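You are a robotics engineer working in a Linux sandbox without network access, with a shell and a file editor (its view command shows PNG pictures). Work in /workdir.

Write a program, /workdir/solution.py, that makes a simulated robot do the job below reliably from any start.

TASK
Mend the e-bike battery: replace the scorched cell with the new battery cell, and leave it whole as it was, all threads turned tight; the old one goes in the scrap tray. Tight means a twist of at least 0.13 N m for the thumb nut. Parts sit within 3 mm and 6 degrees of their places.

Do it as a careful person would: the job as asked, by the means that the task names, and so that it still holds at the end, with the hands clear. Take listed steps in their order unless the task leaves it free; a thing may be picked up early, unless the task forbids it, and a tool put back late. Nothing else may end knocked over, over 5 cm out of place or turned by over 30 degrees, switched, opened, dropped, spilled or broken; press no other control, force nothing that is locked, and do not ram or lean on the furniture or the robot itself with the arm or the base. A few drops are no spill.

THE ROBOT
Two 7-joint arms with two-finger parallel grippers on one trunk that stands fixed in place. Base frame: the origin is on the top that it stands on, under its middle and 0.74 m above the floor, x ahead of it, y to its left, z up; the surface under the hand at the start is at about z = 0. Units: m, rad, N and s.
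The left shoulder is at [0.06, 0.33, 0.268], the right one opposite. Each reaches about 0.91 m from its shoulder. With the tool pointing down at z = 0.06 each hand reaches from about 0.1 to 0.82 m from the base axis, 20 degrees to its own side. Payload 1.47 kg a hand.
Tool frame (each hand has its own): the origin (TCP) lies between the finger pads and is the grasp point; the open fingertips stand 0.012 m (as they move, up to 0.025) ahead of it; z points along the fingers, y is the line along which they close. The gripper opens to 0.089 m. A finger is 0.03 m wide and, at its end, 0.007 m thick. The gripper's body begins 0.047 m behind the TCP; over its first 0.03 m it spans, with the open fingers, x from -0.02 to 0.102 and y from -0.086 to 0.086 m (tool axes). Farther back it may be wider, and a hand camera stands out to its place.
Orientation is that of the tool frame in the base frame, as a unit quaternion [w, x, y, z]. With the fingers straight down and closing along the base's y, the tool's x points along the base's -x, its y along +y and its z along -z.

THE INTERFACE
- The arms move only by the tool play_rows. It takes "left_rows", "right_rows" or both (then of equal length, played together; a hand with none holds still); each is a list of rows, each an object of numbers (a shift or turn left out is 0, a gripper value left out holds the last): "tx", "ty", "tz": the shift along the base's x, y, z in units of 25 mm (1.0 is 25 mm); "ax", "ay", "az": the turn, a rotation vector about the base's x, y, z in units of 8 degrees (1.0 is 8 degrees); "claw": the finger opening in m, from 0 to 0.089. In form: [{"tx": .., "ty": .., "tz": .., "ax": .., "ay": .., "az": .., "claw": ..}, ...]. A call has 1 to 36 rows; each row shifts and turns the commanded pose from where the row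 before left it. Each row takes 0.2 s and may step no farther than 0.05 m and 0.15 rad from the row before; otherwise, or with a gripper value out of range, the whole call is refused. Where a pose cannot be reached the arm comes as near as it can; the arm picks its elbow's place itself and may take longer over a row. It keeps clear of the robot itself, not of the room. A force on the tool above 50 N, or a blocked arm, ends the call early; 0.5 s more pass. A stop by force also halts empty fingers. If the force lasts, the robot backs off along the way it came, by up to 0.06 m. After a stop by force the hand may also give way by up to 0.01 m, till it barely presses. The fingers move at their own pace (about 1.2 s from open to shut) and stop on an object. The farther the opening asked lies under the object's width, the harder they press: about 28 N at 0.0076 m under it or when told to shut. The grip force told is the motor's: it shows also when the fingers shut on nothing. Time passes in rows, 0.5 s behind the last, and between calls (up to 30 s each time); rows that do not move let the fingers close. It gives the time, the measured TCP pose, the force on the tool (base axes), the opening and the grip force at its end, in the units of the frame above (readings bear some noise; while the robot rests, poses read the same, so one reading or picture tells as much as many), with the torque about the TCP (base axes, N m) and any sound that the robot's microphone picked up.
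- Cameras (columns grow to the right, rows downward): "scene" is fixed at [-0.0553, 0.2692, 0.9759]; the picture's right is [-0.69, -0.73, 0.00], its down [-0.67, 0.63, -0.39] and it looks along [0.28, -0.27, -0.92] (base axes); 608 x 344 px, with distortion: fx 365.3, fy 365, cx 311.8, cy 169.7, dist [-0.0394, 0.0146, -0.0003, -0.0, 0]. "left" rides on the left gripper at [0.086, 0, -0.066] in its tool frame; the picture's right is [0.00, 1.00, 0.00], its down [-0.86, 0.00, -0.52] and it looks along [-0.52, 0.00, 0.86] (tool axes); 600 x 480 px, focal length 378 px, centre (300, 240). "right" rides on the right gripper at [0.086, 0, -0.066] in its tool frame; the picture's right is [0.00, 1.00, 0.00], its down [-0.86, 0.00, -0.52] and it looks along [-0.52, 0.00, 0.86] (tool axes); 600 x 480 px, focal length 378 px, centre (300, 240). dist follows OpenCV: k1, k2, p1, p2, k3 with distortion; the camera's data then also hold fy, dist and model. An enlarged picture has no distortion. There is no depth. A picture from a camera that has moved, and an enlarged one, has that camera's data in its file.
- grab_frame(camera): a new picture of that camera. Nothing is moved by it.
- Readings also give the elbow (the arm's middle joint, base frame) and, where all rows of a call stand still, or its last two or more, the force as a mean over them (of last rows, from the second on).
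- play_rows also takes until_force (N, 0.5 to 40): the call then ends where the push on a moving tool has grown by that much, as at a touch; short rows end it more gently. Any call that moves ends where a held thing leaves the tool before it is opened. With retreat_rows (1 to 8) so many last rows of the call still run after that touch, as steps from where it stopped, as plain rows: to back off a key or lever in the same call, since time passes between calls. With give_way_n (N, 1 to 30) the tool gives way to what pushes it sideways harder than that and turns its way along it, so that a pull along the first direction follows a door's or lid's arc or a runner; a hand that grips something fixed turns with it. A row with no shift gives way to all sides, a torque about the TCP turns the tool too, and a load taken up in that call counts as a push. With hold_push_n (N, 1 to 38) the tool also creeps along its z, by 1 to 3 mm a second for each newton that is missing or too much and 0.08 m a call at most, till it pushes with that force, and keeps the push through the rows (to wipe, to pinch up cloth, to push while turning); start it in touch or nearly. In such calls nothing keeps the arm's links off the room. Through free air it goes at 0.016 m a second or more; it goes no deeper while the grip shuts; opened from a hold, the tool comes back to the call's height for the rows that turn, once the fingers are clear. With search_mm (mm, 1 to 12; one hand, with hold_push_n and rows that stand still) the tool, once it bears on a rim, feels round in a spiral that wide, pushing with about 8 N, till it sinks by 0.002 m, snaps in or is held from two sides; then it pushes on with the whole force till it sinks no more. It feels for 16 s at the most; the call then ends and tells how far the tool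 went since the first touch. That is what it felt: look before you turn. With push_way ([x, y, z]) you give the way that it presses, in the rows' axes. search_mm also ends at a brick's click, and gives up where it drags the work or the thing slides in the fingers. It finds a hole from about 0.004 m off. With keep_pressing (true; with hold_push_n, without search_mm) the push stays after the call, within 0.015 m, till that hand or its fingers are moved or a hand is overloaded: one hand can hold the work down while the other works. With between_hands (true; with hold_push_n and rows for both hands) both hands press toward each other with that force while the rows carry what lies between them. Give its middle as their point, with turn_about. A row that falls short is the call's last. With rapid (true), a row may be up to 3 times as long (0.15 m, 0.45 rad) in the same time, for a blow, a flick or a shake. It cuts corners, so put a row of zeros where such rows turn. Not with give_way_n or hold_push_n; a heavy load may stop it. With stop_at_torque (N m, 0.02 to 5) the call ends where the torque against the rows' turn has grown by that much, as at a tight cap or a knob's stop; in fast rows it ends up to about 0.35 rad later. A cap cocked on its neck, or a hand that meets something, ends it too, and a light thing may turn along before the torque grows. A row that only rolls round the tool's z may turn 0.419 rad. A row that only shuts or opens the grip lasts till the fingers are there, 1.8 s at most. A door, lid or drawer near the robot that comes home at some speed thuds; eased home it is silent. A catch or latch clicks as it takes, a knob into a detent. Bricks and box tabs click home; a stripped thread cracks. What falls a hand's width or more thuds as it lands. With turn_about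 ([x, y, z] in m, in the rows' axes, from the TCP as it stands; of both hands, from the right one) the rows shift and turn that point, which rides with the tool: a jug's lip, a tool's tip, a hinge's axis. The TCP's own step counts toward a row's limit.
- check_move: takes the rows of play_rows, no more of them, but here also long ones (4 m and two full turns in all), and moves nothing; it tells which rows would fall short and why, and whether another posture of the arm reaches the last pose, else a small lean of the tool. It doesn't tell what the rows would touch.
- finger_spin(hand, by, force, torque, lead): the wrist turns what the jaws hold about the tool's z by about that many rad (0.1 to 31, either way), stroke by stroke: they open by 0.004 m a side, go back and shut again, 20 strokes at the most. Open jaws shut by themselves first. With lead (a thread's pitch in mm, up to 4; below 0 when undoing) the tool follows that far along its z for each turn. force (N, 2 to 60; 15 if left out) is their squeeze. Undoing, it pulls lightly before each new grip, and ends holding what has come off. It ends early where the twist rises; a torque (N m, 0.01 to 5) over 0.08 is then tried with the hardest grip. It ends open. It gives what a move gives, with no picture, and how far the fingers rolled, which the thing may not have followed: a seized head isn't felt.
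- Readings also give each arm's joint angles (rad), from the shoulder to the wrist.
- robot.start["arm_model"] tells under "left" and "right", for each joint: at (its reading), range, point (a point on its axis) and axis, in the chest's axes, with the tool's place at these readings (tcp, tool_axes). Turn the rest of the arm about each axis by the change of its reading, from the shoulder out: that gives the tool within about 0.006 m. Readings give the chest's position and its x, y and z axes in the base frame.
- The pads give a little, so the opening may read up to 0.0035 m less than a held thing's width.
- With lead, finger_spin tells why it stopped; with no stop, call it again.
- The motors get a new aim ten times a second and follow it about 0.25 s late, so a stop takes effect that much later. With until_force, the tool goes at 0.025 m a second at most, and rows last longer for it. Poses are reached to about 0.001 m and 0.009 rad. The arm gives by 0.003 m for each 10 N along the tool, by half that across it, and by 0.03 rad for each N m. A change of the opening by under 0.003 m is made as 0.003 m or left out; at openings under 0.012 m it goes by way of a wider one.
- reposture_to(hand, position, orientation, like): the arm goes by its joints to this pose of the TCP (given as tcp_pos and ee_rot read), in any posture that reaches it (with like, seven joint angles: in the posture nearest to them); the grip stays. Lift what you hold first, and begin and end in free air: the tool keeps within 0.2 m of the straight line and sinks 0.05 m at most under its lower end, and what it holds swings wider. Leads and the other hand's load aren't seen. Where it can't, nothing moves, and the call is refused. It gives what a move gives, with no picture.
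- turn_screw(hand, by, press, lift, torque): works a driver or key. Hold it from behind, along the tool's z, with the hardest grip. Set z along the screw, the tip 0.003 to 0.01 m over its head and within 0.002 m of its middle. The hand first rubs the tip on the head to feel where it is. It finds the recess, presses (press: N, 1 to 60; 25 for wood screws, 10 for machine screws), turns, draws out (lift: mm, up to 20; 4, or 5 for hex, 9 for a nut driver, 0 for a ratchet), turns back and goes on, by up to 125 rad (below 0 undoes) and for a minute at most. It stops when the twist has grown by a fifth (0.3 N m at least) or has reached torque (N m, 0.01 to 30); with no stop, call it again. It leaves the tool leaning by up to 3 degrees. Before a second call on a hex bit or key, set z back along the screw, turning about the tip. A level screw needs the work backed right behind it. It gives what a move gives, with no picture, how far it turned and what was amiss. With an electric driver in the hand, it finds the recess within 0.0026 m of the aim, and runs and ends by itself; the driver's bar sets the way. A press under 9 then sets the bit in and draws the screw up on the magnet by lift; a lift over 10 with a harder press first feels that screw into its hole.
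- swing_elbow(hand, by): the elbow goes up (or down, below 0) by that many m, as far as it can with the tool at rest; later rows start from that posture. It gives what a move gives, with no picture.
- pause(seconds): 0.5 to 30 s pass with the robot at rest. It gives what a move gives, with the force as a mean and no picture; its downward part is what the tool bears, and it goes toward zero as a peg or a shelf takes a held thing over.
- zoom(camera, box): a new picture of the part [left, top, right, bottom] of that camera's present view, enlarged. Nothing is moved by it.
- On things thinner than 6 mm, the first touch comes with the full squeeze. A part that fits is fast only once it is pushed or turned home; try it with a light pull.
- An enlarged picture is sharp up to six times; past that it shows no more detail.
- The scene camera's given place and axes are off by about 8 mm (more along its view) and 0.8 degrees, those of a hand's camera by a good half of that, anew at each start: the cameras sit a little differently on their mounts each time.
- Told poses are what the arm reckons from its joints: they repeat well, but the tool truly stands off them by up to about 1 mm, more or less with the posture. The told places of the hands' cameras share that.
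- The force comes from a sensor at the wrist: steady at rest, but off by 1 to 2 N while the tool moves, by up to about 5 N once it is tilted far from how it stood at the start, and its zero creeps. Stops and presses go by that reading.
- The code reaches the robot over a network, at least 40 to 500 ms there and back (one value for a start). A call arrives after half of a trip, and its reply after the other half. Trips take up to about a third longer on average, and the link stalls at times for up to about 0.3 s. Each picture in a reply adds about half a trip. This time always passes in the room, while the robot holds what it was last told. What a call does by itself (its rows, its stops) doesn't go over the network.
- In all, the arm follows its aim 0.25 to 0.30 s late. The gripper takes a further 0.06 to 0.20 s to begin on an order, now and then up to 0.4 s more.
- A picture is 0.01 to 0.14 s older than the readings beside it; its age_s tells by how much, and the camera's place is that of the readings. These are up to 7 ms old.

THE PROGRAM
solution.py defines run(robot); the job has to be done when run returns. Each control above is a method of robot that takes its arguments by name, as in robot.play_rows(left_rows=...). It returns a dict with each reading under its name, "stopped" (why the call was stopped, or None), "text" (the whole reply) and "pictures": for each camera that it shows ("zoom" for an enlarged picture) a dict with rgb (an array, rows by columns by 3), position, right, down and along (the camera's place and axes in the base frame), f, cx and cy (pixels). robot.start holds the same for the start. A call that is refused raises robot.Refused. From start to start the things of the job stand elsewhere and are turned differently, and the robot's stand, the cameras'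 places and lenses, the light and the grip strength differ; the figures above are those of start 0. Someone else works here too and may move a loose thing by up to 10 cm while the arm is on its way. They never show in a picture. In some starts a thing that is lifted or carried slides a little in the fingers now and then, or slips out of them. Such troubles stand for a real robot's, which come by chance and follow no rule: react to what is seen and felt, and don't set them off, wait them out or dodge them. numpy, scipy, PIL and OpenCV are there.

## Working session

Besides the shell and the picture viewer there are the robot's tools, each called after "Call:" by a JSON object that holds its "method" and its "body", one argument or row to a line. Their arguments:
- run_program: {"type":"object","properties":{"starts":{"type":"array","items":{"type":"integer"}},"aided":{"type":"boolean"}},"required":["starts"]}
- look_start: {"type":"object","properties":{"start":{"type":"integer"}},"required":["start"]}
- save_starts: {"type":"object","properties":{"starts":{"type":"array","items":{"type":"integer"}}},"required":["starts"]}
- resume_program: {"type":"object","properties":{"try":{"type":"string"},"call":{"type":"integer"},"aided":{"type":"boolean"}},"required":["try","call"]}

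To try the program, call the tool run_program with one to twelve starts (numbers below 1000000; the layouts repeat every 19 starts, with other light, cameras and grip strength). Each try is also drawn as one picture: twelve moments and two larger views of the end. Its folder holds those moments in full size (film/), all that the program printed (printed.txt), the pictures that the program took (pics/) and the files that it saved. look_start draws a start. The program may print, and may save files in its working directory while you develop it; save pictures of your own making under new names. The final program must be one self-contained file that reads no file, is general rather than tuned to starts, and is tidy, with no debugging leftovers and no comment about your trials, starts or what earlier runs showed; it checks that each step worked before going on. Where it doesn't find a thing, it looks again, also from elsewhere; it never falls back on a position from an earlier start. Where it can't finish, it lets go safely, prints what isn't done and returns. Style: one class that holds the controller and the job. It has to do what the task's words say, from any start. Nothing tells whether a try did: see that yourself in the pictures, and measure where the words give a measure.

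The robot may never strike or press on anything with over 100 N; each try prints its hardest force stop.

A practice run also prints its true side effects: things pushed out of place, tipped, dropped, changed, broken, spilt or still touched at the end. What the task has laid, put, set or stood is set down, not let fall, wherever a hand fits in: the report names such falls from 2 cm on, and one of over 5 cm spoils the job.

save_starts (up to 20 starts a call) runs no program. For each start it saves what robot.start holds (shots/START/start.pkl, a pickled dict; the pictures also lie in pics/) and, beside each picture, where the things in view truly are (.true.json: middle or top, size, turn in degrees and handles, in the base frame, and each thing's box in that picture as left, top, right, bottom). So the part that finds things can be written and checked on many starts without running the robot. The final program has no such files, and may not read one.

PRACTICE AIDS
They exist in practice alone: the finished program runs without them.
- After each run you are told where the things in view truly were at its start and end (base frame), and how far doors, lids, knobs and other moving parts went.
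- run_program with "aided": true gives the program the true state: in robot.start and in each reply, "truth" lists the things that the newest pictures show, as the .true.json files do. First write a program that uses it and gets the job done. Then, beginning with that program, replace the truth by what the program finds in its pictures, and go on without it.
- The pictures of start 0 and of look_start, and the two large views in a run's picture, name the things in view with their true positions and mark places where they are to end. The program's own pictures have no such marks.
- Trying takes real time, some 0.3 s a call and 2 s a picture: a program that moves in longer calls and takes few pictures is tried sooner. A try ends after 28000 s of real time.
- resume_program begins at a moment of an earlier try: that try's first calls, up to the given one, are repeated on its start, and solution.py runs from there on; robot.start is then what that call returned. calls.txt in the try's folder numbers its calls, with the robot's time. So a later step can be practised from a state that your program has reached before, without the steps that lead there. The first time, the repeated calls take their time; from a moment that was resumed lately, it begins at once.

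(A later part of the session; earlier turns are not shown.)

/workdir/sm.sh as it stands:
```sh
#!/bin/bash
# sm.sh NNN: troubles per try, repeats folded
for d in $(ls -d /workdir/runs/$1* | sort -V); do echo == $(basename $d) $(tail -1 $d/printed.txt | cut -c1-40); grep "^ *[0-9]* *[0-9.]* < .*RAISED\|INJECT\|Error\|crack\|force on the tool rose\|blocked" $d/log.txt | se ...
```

Call:
{"method": "run_program", "body": {
  "starts": [256,257,258,261,262,266,267,270,271,272],
  "aided": true
}}

```text
start 256: the program ran to its end; ended at 910 s after 1000 calls; force stops 0; side effects: none; picture: runs/049_start256/film.png
truly, at the start (base frame, m): battery cell middle [0.149, 0.305, 0.035], turned 153.0 degrees; battery cover middle [0.275, 0.13, 0.06], turned -90.0 degrees; pack scrap top [0.143, -0.111, 0.004], turned -57.0 degrees; cell block middle [0.275, 0.46, 0.011], turned -90.0 degrees; battery leaflet middle [0.485, 0.001, 0.133], turned -70.0 degrees
truly, at the end (base frame, m): 
CRASH  calls')
                           ^^^^^^^^^^^^^^^^^^^^^^^^^^^^^^^^^^^
MemoryError: too many calls

start 257: the program ran to its end; ended at 1175 s after 658 calls; force stops 0; side effects: none; picture: runs/049_start257/film.png
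truly, at the start (base frame, m): battery cell middle [0.211, 0.025, 0.035], turned 41.0 degrees; battery cover middle [0.275, 0.03, 0.06], turned -90.0 degrees; pack scrap top [0.146, -0.098, 0.004], turned 10.0 degrees; battery leaflet middle [0.495, -0.024, 0.133], turned -91.0 degrees; cell block middle [0.275, 0.36, 0.011], turned -90.0 degrees; scrap tray middle [0.146, -0.098, 0.013], turned 10.0 degrees
truly, at the end (base frame, m): battery cell middle [0.275, 0.042, 0.043], turned 19.0 degrees; battery cover middle [0.275, 0.03, 0.06], turned -90.0 degrees; scorched cell middle [0.147, -0.097, 0.039], turned -111.0 degrees; pack scrap top [0.146, -0.098, 0.004], turned 10.0 degrees; battery leaflet middle [0.495, -0.024, 0.133], turned -91.0 degrees
The battery is mended.

start 258: the program ran to its end; ended at 1353 s after 759 calls; force stops 0; side effects: none; picture: runs/049_start258/film.png
truly, at the start (base frame, m): battery cell middle [0.032, 0.243, 0.035], turned 152.0 degrees; battery cover middle [0.175, 0.13, 0.06], turned -90.0 degrees; pack scrap top [0.105, -0.154, 0.004], turned -126.0 degrees; battery leaflet middle [0.441, 0.091, 0.133], turned -84.0 degrees; cell block middle [0.175, 0.46, 0.011], turned -90.0 degrees
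truly, at the end (base frame, m): battery cell middle [0.175, 0.142, 0.043], turned -25.0 degrees; battery cover middle [0.175, 0.13, 0.06], turned -90.0 degrees; scorched cell middle [0.104, -0.152, 0.039], turned -103.0 degrees; pack scrap top [0.105, -0.154, 0.004], turned -126.0 degrees
The battery is mended.

start 261: the program ran to its end; ended at 1494 s after 956 calls; force stops 0; side effects: none; picture: runs/049_start261/film.png
truly, at the start (base frame, m): battery cell middle [0.154, 0.226, 0.035], turned -45.0 degrees; battery cover middle [0.275, 0.03, 0.06], turned -90.0 degrees; pack scrap top [0.376, 0.003, 0.004], turned 89.0 degrees; battery leaflet middle [0.581, -0.081, 0.133], turned -100.0 degrees; scrap tray middle [0.376, 0.003, 0.013], turned 89.0 degrees; cell block middle [0.275, 0.36, 0.011], turned -90.0 degrees
truly, at the end (base frame, m): battery cell middle [0.275, 0.042, 0.043], turned -51.0 degrees; battery cover middle [0.275, 0.03, 0.06], turned -90.0 degrees; scorched cell middle [0.376, 0.004, 0.039], turned -134.0 degrees; pack scrap top [0.376, 0.003, 0.004], turned 89.0 degrees; battery leaflet middle [0.581, -0.081, 0.133], turned -100.0 degrees
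The battery is mended.

start 262: the program ran to its end; ended at 876 s after 1000 calls; force stops 0; side effects: pack nut0 is still touched; picture: runs/049_start262/film.png
truly, at the start (base frame, m): battery cell middle [0.33, 0.149, 0.035], turned 93.0 degrees; battery cover middle [0.225, 0.08, 0.06], turned -90.0 degrees; pack scrap top [0.199, -0.169, 0.004], turned -90.0 degrees; battery leaflet middle [0.495, 0.021, 0.133], turned -78.0 degrees; scrap tray middle [0.199, -0.169, 0.013], turned -90.0 degrees; cell block middle [0.225, 0.41, 0.011], turned -90.0 degrees
truly, at the end (base frame, m): 
CRASH  calls')
                           ^^^^^^^^^^^^^^^^^^^^^^^^^^^^^^^^^^^
MemoryError: too many calls

start 266: the program ran to its end; ended at 1245 s after 1000 calls; force stops 0; side effects: pack nut0 is still touched; picture: runs/049_start266/film.png
truly, at the start (base frame, m): battery cell middle [0.003, 0.233, 0.035], turned -59.0 degrees; battery cover middle [0.225, 0.08, 0.06], turned -90.0 degrees; pack scrap top [0.175, -0.213, 0.004], turned -69.0 degrees; battery leaflet middle [0.472, 0.137, 0.133], turned -101.0 degrees; cell block middle [0.225, 0.41, 0.011], turned -90.0 degrees; scrap tray middle [0.175, -0.213, 0.013], turned -69.0 degrees
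truly, at the end (base frame, m): 
CRASH  calls')
                           ^^^^^^^^^^^^^^^^^^^^^^^^^^^^^^^^^^^
MemoryError: too many calls

start 267: the program ran to its end; ended at 1331 s after 724 calls; force stops 0; side effects: none; picture: runs/049_start267/film.png
truly, at the start (base frame, m): battery cell middle [0.413, 0.312, 0.035], turned 170.0 degrees; battery cover middle [0.275, 0.03, 0.06], turned -90.0 degrees; pack scrap top [0.148, -0.179, 0.004], turned -97.0 degrees; battery leaflet middle [0.585, 0.021, 0.133], turned -100.0 degrees; scrap tray middle [0.148, -0.179, 0.013], turned -97.0 degrees
truly, at the end (base frame, m): battery cell middle [0.276, 0.042, 0.043], turned 124.0 degrees; battery cover middle [0.275, 0.03, 0.06], turned -90.0 degrees; scorched cell middle [0.149, -0.182, 0.039], turned -121.0 degrees; pack scrap top [0.148, -0.179, 0.004], turned -97.0 degrees
The battery is mended.

start 270: the program ran to its end; ended at 1184 s after 727 calls; force stops 0; side effects: none; picture: runs/049_start270/film.png
truly, at the start (base frame, m): battery cell middle [0.4, 0.372, 0.035], turned 24.0 degrees; battery cover middle [0.225, 0.18, 0.06], turned -90.0 degrees; pack scrap top [0.341, -0.077, 0.004], turned -94.0 degrees; battery leaflet middle [0.507, 0.091, 0.133], turned -92.0 degrees; scrap tray middle [0.341, -0.077, 0.013], turned -94.0 degrees; cell block middle [0.225, 0.51, 0.011], turned -90.0 degrees
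truly, at the end (base frame, m): battery cell middle [0.226, 0.192, 0.043], turned 80.0 degrees; battery cover middle [0.225, 0.18, 0.06], turned -90.0 degrees; scorched cell middle [0.34, -0.076, 0.039], turned -107.0 degrees; pack scrap top [0.341, -0.077, 0.004], turned -94.0 degrees
The battery is mended.

start 271: the program ran to its end; ended at 1151 s after 689 calls; force stops 0; side effects: none; picture: runs/049_start271/film.png
truly, at the start (base frame, m): battery cell middle [0.366, 0.053, 0.035], turned 165.0 degrees; battery cover middle [0.275, 0.18, 0.06], turned -90.0 degrees; pack scrap top [0.294, -0.145, 0.004], turned -90.0 degrees; battery leaflet middle [0.556, 0.299, 0.133], turned -71.0 degrees; cell block middle [0.275, 0.51, 0.011], turned -90.0 degrees; scrap tray middle [0.294, -0.145, 0.013], turned -90.0 degrees
truly, at the end (base frame, m): battery cell middle [0.275, 0.192, 0.043], turned 158.0 degrees; battery cover middle [0.275, 0.18, 0.06], turned -90.0 degrees; scorched cell middle [0.293, -0.146, 0.039], turned -142.0 degrees; pack scrap top [0.294, -0.145, 0.004], turned -90.0 degrees; scrap tray middle [0.294, -0.145, 0.013], turned -90.0 degrees
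The battery is mended.

start 272: the program ran to its end; ended at 1454 s after 757 calls; force stops 0; side effects: none; picture: runs/049_start272/film.png
truly, at the start (base frame, m): battery cover middle [0.225, 0.18, 0.06], turned -90.0 degrees; pack scrap top [0.165, -0.137, 0.004], turned -108.0 degrees; battery leaflet middle [0.509, 0.139, 0.133], turned -107.0 degrees; cell block middle [0.225, 0.51, 0.011], turned -90.0 degrees
truly, at the end (base frame, m): battery cell middle [0.224, 0.193, 0.043], turned 30.0 degrees; battery cell middle [0.225, 0.096, 0.043], turned -90.0 degrees; battery cell middle [0.225, 0.072, 0.043], turned -90.0 degrees; contact rail middle [0.225, 0.181, 0.083], turned -90.0 degrees; thumb nut middle [0.225, 0.043, 0.094], turned 20.0 degrees; battery cover middle [0.225, 0.18, 0.06], turned -90.0 degrees; scorched cell middle [0.166, -0.137, 0.039], turned -118.0 degrees; pack scrap top [0.165, -0.137, 0.004], turned -108.0 degrees
The battery is mended.
```

```bash
cd /workdir && ./sm.sh 049 2>&1 | head -120; wc -l src/*.py
```

```text
== 049_start256
129 the second nut slipped; 656 reposture_to was refused: it found no way there; nothing moved; if > LIMIT: raise MemoryError('too many calls'); too calls
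== 049_start257 The battery is mended.
241 the bar does not go into its seat
== 049_start258 The battery is mended.
== 049_start261 The battery is mended.
254 the fingers missed the second nut; 679 the first nut cannot be brought to its place
== 049_start262
749 the second nut cannot be brought to its place; if > LIMIT: raise MemoryError('too many calls'); too calls
== 049_start266
176 the old cell slipped; 309 the second nut slipped x2; if > LIMIT: raise MemoryError('too many calls'); too calls
== 049_start267 The battery is mended.
476 the second nut cannot be brought to its place
== 049_start270 The battery is mended.
== 049_start271 The battery is mended.
536 the first nut does not get tight
== 049_start272 The battery is mended.
728 the fingers met something on the way to the cover
  166 src/a_head.py
  202 src/b_motion.py
  248 src/c_vision.py
  401 src/d_plan.py
  339 src/e_handle.py
  153 src/f_job.py
   13 src/y_flip.py
  128 src/z_dev.py
 1650 total
```

```bash
cd /workdir && cat src/a_head.py src/b_motion.py
```

```text
"""Mend the e-bike battery: swap its scorched cell for the new one and close it up again.

A pose is an array [x, y, z, yaw, tilt] in metres and degrees. For a thing it gives its middle; tilt 0
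is upright. For a hand it gives the TCP; tilt 0 is fingers down, with the camera looking toward yaw,
and a tilt above 0 swings the fingers to the camera's side.
"""
import contextlib
import functools
import itertools

import cv2
import numpy as np
from scipy import ndimage
from scipy.optimize import least_squares
from scipy.spatial.transform import Rotation

# The things: size, colour, grip point over the middle, TCP behind the grip point, finger opening, and how far
# a grip may lean and lie aside of the middle.
ASIDES = (0, 0.005, 0.009, 0.012)
CELL = dict(size=(0.021, 0.021, 0.07), rise=0.023, behind=0.012, opening=0.042, lean=45, asides=ASIDES,
            round=True)
NUT = dict(size=(0.02, 0.02, 0.012), colour='brass', rise=0.0, behind=0.0215, opening=0.04, lean=30, asides=ASIDES,
           round=True)
STUD = dict(size=(0.01, 0.01, 0.098), round=True)
THINGS = {
    'cover': dict(size=(0.313, 0.056, 0.092), colour='grey', rise=0.024, behind=0.0, opening=0.089, lean=15,
                  asides=(0, 0.04, 0.08), round=False),
    'bar': dict(size=(0.293, 0.024, 0.0085), colour='orange', rise=0.0, behind=0.0232, opening=0.045, lean=15,
                asides=(0, 0.04, 0.08, 0.12), round=False),
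    'first nut': NUT, 'second nut': NUT,
    'new cell': dict(CELL, colour='green'), 'old cell': dict(CELL, colour='brown'),
    'tray': dict(size=(0.11, 0.085, 0.026), colour='red', round=False),
    'base': dict(size=(0.35, 0.056, 0.024), round=False),
    'row': dict(size=(0.24, 0.022, 0.078), round=False),
    'first stud': STUD, 'second stud': STUD,
}
# The battery: where its parts sit (along its axis, height of their middle) and its small measures.
SEATS = {'cover': (0.0, 0.06), 'bar': (0.0, 0.0823), 'first nut': (0.137, 0.093), 'second nut': (-0.137, 0.093)}
FIXTURES = {'base': (0.0, 0.012), 'row': (0.0, 0.039), 'first stud': (0.137, 0.049), 'second stud': (-0.137, 0.049)}
CELL_SITES, CELL_HEIGHT, RED_END = (np.arange(10) - 4.5) * 0.024, 0.043, 0.014
PLATES, PLATE_SIZE = (np.arange(5) - 2) * 0.048, (0.036, 0.0105, 0.0)
THREAD_PITCH, THREAD_LENGTH, TRAY_FLOOR, TIPPED = 0.0008, 0.0045, 0.004, 47
# The hand camera in the tool frame, and the points of an open finger that bound it in the picture.
LENS_PLACE = {'left': (0.0864, 0.0, -0.0669), 'right': (0.0864, 0.0, -0.0663)}
LENS_AXES = np.array([[0.0, -0.85605, -0.5169], [1.0, 0.0, 0.0], [0.0, -0.5169, 0.85605]])
PAD_EDGE, FINGER_END = np.array([-0.0189, 0.0444, 0.007]), np.array([0.0146, 0.051, 0.012])
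# The map of the table, the height above which the hands move freely, and where they look from.
MAP_CORNER, MAP_STEP, MAP_SHAPE = np.array([-0.2, -0.75]), 0.005, (200, 320)
TRAVEL_HEIGHT, CLUTTER_TOP, SAFE_HEIGHT, WALL = 0.14, 0.29, 0.36, 1.0
NODE, YAWS = 4, np.arange(-495, 136, 15)
WRIST, SHOULDER, POST, TURN, WIDE, GIVE = 0.27, 0.268, 0.04, 7.0, 0.089, 0.0005
LOOKOUTS = {
    'left': ((0.38, 0.33, 0), (0.27, 0.1, 0), (0.42, 0.2, 25), (0.41, 0.35, 50), (0.27, 0.45, 10)),
    'right': ((0.38, -0.3, 0), (0.41, -0.36, 50), (0.42, -0.15, 45), (0.4, 0.05, 25), (0.3, 0.17, 25),
              (0.22, 0.02, 0), (0.27, -0.12, 0)),
}
MORE_LOOKOUTS = {
    'left': ((0.15, 0.06, 0), (0.35, 0.05, 50), (0.3, 0.44, 50), (0.33, 0.22, 0), (0.42, 0.42, 0)),
    'right': ((0.1, -0.07, 45), (0.17, 0.08, 45), (0.32, 0.08, 50), (0.42, -0.2, 0), (0.4, -0.42, 15)),
}
# Grips on a lying cell: those that can stand it up, others across it, and those by its ends. Each kind gives the
# hand's turns from the cell's yaw with its tilts, the grip points in the cell's frame, and the finger opening.
LYING_GRIPS = (
    (((180, 45), (180, 60), (0, -35)), ((0, 0, 0.02),), 0.032),
    ([(turn, tilt) for tilt in (0, 15, -15, 30, 45) for turn in (0, 180)], [(0, 0, z) for z in (0.02, 0, -0.02)], 0.032),
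    ([(turn, tilt) for tilt in (0, 15, -15, 30, 45) for turn in (90, -90)], [(0, y, 0) for y in (0, 0.013, -0.013)], WIDE),
)


def pose(place, yaw=0.0, tilt=0.0):
    return np.array([*place[:3], yaw, tilt], float)


def shifted(start, by=(0, 0, 0), yaw=0.0):
    return start + pose(by, yaw)


def raised(start, by):
    return shifted(start, (0, 0, by))


def axes(of):
    """A thing's axes, as columns."""
    yaw, tilt = np.radians(of[3:5])
    return cv2.Rodrigues(np.array([0, 0, yaw]))[0] @ cv2.Rodrigues(np.array([0, tilt, 0]))[0]


def tool_axes(of):
    return axes(of) * [-1, 1, -1]


def backed(tool, by):
    """A tool pose drawn back along its fingers."""
    return shifted(tool, -by * tool_axes(tool)[:, 2])


def withdrawn(tool, by):
    """A tool pose drawn back from a thing that it has let go; a hand that leans far back goes straight up."""
    return raised(tool, by) if tool[4] > 40 else backed(tool, by)


def placed(points, at):
    return points @ axes(at).T + at[:3]


def wrap(degrees, span=360):
    return (degrees + span / 2) % span - span / 2


def bearing(vector):
    return np.degrees(np.arctan2(vector[1], vector[0]))


def apart(one, other):
    return np.linalg.norm(one[:2] - other[:2])


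def ramp(value, zero, one):
    return np.clip((value - zero) / (one - zero), 0, 1)


def map_cells(points):
    cells = ((points - MAP_CORNER) / MAP_STEP).round().astype(int).clip(0, np.subtract(MAP_SHAPE, 1))
    return cells[..., 0], cells[..., 1]


def node_at(tool):
    return (np.abs(YAWS - tool[3]).argmin(), *np.array(map_cells(tool[:2] + NODE * MAP_STEP / 2)) // NODE)


def box(spans, spacing=1.0):
    """Points that fill a box given by its three (from, to) spans; by default only its corners."""
    ticks = [np.linspace(low, high, int(np.ceil(abs(high - low) / spacing)) + 1) for low, high in spans]
    return np.array(list(itertools.product(*ticks)))


def block(size, spacing=1.0):
    return box([(-side / 2, side / 2) for side in size], spacing)


def filled(boxes):
    return np.concatenate([box(spans, 0.012) for spans in boxes])


def fingertip(width):
    """How far the fingertips stand ahead of the TCP at an opening."""
    return 0.025 - 0.013 * (max(width - 0.02, 0) / 0.069) ** 2


def finger_depth(width, tilt):
    """How far the lowest corner of a finger lies under the TCP."""
    return fingertip(width) * np.cos(np.radians(tilt)) + 0.015 * np.sin(np.radians(abs(tilt)))


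def hand_boxes(width):
    """The boxes in the tool frame that hold the fingers at this opening, and those of the rest of the hand."""
    tip, half = fingertip(width), width / 2
    links = ((0.009, tip - 0.02, tip), (0.016, tip - 0.045, tip - 0.02), (0.028, tip - 0.065, tip - 0.045),
             (0.047, -0.1, tip - 0.065))
    fingers = [((-0.017, 0.017), (side * half, side * (half + thick)), (back, front))
               for side in (-1, 1) for thick, back, front in links]
    body = [((-0.028, 0.028), (-0.054, 0.054), (-0.13, -0.047)), ((0.028, 0.105), (-0.02, 0.02), (-0.1, -0.047)),
            ((-0.057, -0.028), (-0.02, 0.02), (-0.13, -0.085)), ((-0.045, 0.045), (-0.045, 0.045), (-0.25, -0.13))]
    return fingers, body


class BatteryMender:
    """Controller and job. One hand works at a time; a step that goes wrong raises RuntimeError."""

    def __init__(self, robot):
        self.robot = robot
        self.reading = robot.start
        self.posts = {hand: np.array(robot.start['arm_model'][hand]['point'][0][:2]) for hand in LENS_PLACE}
        self.hand = self.aim = self.aim_axes = self.held = None
        self.lens_error = {hand: np.zeros(6) for hand in LENS_PLACE}
        self.table_tone = {}
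        self.grid = MAP_CORNER + MAP_STEP * np.moveaxis(np.indices(MAP_SHAPE), 0, -1)
        self.heights = np.full(MAP_SHAPE, CLUTTER_TOP, np.float32)
        self.places, self.seats, self.lost, self.fallen, self.spent = {}, {}, [], set(), []
        self.battery = self.site = None

    # ---- Moving the working hand ----

    def call(self, control, **arguments):
        try:
            reply = getattr(self.robot, control)(**arguments)
        except self.robot.Refused as refusal:
            raise RuntimeError(f'{control} was refused: {refusal}') from None
        if 'left_tcp_pos' in reply:
            self.reading = reply
        return reply

    def sensed(self, what):
        return np.array(self.reading[f'{self.hand}_{what}'])

    def radial_yaw(self, tool):
        """The yaw at which the wrist stands in the middle of its range."""
        return bearing(backed(tool, WRIST)[:2] - self.posts[self.hand]) - 180

    def unwound(self, tool):
        middle = self.radial_yaw(tool)
        return pose(tool, middle + wrap(tool[3] - middle), tool[4])

    def as_pose(self, place, matrix):
        yaw = bearing(matrix[:, 1]) - 90
        fingers = matrix[:, 2] @ tool_axes(pose(place, yaw))
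        tool = pose(place, yaw, np.degrees(np.arctan2(fingers[0], fingers[2])))
        if self.aim is None:
            return self.unwound(tool)
        return pose(place, self.aim[3] + wrap(yaw - self.aim[3]), tool[4])

    def follow(self, view=None):
        """Take the measured pose, from the readings or more finely from a view, as the commanded one."""
        if view:
            place, matrix = view['tcp'], view['tool']
        else:
            place, matrix = self.sensed('tcp_pos'), Rotation.from_quat(np.roll(self.sensed('ee_rot'), -1)).as_matrix()
        self.aim, self.aim_axes = self.as_pose(place, matrix), matrix

    @staticmethod
    def between(start, goal, step, turn):
        span = goal - start
        count = int(np.ceil(max(1, np.linalg.norm(span[:3]) / step - 0.1, np.linalg.norm(span[3:]) / turn - 0.02)))
        return [start + span * (k + 1) / count for k in range(count)]

    def rows(self, path, step, turn):
        """Rows through the poses of a path; a plain number in it is a finger opening, None a short rest."""
        rows, here, here_axes = [], self.aim, self.aim_axes
        for goal in path:
            if not isinstance(goal, np.ndarray):
                rows.append({} if goal is None else {'claw': goal})
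                continue
            for there in self.between(here, goal, step, turn):
                there_axes = tool_axes(there)
                spin = np.degrees(Rotation.from_matrix(there_axes @ here_axes.T).as_rotvec())
                values = np.r_[(there - here)[:3] / 0.025, spin / 8].round(5).tolist()
                rows.append(dict(zip(('tx', 'ty', 'tz', 'ax', 'ay', 'az'), values)))
                here, here_axes = there, there_axes
        return rows

    def pace(self):
        return 0.025 if self.held else 0.04

    def move(self, *path, step=None, turn=TURN, slack=0.012, **guard):
        """Follow a path and check the outcome. Tells whether it ran to its end, which a guard may prevent."""
        rows = self.rows(path, step or self.pace(), turn)
        for goal in path:
            if isinstance(goal, np.ndarray):
                self.aim, self.aim_axes = goal, tool_axes(goal)
        for first in range(0, len(rows), 36):
            reply = self.call('play_rows', **{self.hand + '_rows': rows[first:first + 36]}, **guard)
            stopped, cut_short = reply['stopped'], 'out of reach' in reply['text']
            if stopped or cut_short:
                break
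        if not stopped and self.lag() > 0.004:
            self.call('pause', seconds=0.5)
        short = self.lag() > slack
        if stopped or cut_short or self.lag() > 0.004 and np.linalg.norm(self.sensed('force')) < 7:
            self.follow()
        self.check_load()
        if stopped and not guard:
            raise RuntimeError(f'the {self.hand} hand was stopped on its way')
        if short and not stopped:
            raise RuntimeError(f'the {self.hand} arm fell short')
        return not stopped

    def lag(self):
        return np.linalg.norm(self.sensed('tcp_pos') - self.aim[:3])

    def touch_down(self, goal, force=3.0):
        """Sink toward a pose till the hand feels a touch. Tells how far above the pose it came to rest."""
        self.move(raised(goal, -0.018), step=0.004, until_force=force)
        return self.aim[2] - goal[2]

    def feel_for_hole(self):
        """Feel round till the held part sinks into its seat, then stop leaning on it."""
        self.move(*[None] * 3, slack=1, hold_push_n=8, search_mm=5, push_way=[0, 0, -1])
        self.follow()
        relaxed, self.aim = self.aim, shifted(self.aim, -GIVE * self.sensed('force') * (not self.reading['stopped']))
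        self.move(relaxed)

    def check_load(self):
        if self.held and self.sensed('grip_width') < 0.6 * self.held['width']:
            name, self.places[self.held['name']] = self.held['name'], self.load_pose()
            self.held = None
            self.lost.append(name)
            self.fallen.add(name)
            raise RuntimeError(f'the {name} slipped out of the fingers')

    def load_pose(self):
        middle, twist = self.aim[:3] + tool_axes(self.aim) @ self.held['offset'], self.held['twist']
        return pose(middle, self.aim[3] + twist, -90 if twist else self.aim[4] - self.held['tilt'])

    def tool_for(self, place):
        """The tool pose that brings the held thing to a place."""
        tool = pose(place, place[3] - self.held['twist'], place[4] + self.held['tilt'])
        return shifted(tool, -tool_axes(tool) @ self.held['offset'])

    def solved(self, joints, tool):
        """The joint angles that bring the hand to a pose near by with the least change, as the arm does it."""
        model = self.robot.start['arm_model'][self.hand]
        for _ in range(2):
            turn, shift, links = np.eye(3), np.array([0, 0, SHOULDER]), []
            for point, axis, angle in zip(model['point'], model['axis'], joints - model['at']):
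                point, axis = turn @ point + shift, turn @ axis
                step = cv2.Rodrigues(axis * angle)[0]
                turn, shift = step @ turn, step @ (shift - point) + point
                links.append((point, axis))
            points, spindles = np.moveaxis(np.array(links), 1, 0)
            place, spin = turn @ model['tcp'] + shift, tool_axes(tool) @ model['tool_axes'] @ turn.T
            jacobian = np.hstack([np.cross(spindles, place - points), spindles]).T
            joints = joints + np.linalg.pinv(jacobian, 0.01) @ np.r_[tool[:3] - place, cv2.Rodrigues(spin)[0].ravel()]
        return joints

    def reposture(self, tool, joints):
        self.call('reposture_to', hand=self.hand, position=tool[:3].tolist(), like=list(map(float, joints)),
                  orientation=np.roll(Rotation.from_matrix(tool_axes(tool)).as_quat(), 1).tolist())
        self.aim, self.aim_axes = tool, tool_axes(tool)

    def ease_elbow(self, path):
        """Swing the elbow beforehand if it would drift far to one side along a path. Tells whether it was swung."""
        tools = [tool for leg in zip([self.aim, *path], path) for tool in self.between(*leg, 0.05, 20)]

        def sway(joints):
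            return max(abs(later[2]) for later in itertools.accumulate(tools, self.solved, initial=joints))

        joints, best = self.sensed('joint angles'), []
        least = sway(joints) - 0.3
        for side in (-1, 1) if least > 0.6 else ():
            steps = [joints]
            while len(steps) < 7:
                steps.append(self.solved(steps[-1] + 0.6 * side * np.eye(7)[2], self.aim))
                worst = sway(steps[-1]) + 0.04 * len(steps)
                if worst < least:
                    best, least = steps[1:], worst
        with contextlib.suppress(RuntimeError):
            for joints in best:
                self.reposture(self.aim, joints)
        self.check_load()
        return bool(best)

    def stand_ready(self):
        """Lift the hand clear and bring the arm into its plain posture, elbow up."""
        ready = pose((*(self.posts[self.hand] + [0.32, 0]), SAFE_HEIGHT), -180)
        if self.aim[2] < CLUTTER_TOP:
            self.approach([[ready]])
        if self.aim[2] < SAFE_HEIGHT - 0.01:
            self.move(raised(self.aim, SAFE_HEIGHT - self.aim[2]), slack=0.1)
        self.reposture(raised(ready, 0.02), [0, -0.5, 0, 2.1, 0, 1.5, 0])

    def get_set(self, opening):
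        """Before taking a thing: undo any swing of the elbow, and open the fingers."""
        if abs(self.sensed('joint angles')[2]) > 1.0:
            self.stand_ready()
        self.move(opening)

    def work_with(self, hand):
        """Change hands. The left arm rests high, with the bulge of its shoulder turned away from the battery."""
        if hand == self.hand:
            return
        if self.hand:
            self.stand_ready()
        if self.hand == 'left':
            self.reposture(pose((*(self.posts['left'] + [0.348, 0.127]), 0.56), -160), [1.75, -0.1, -2.1, 0.9, 0, 2.25, 0])
        self.hand, self.aim = hand, None
        self.follow()
        self.stand_ready()
```

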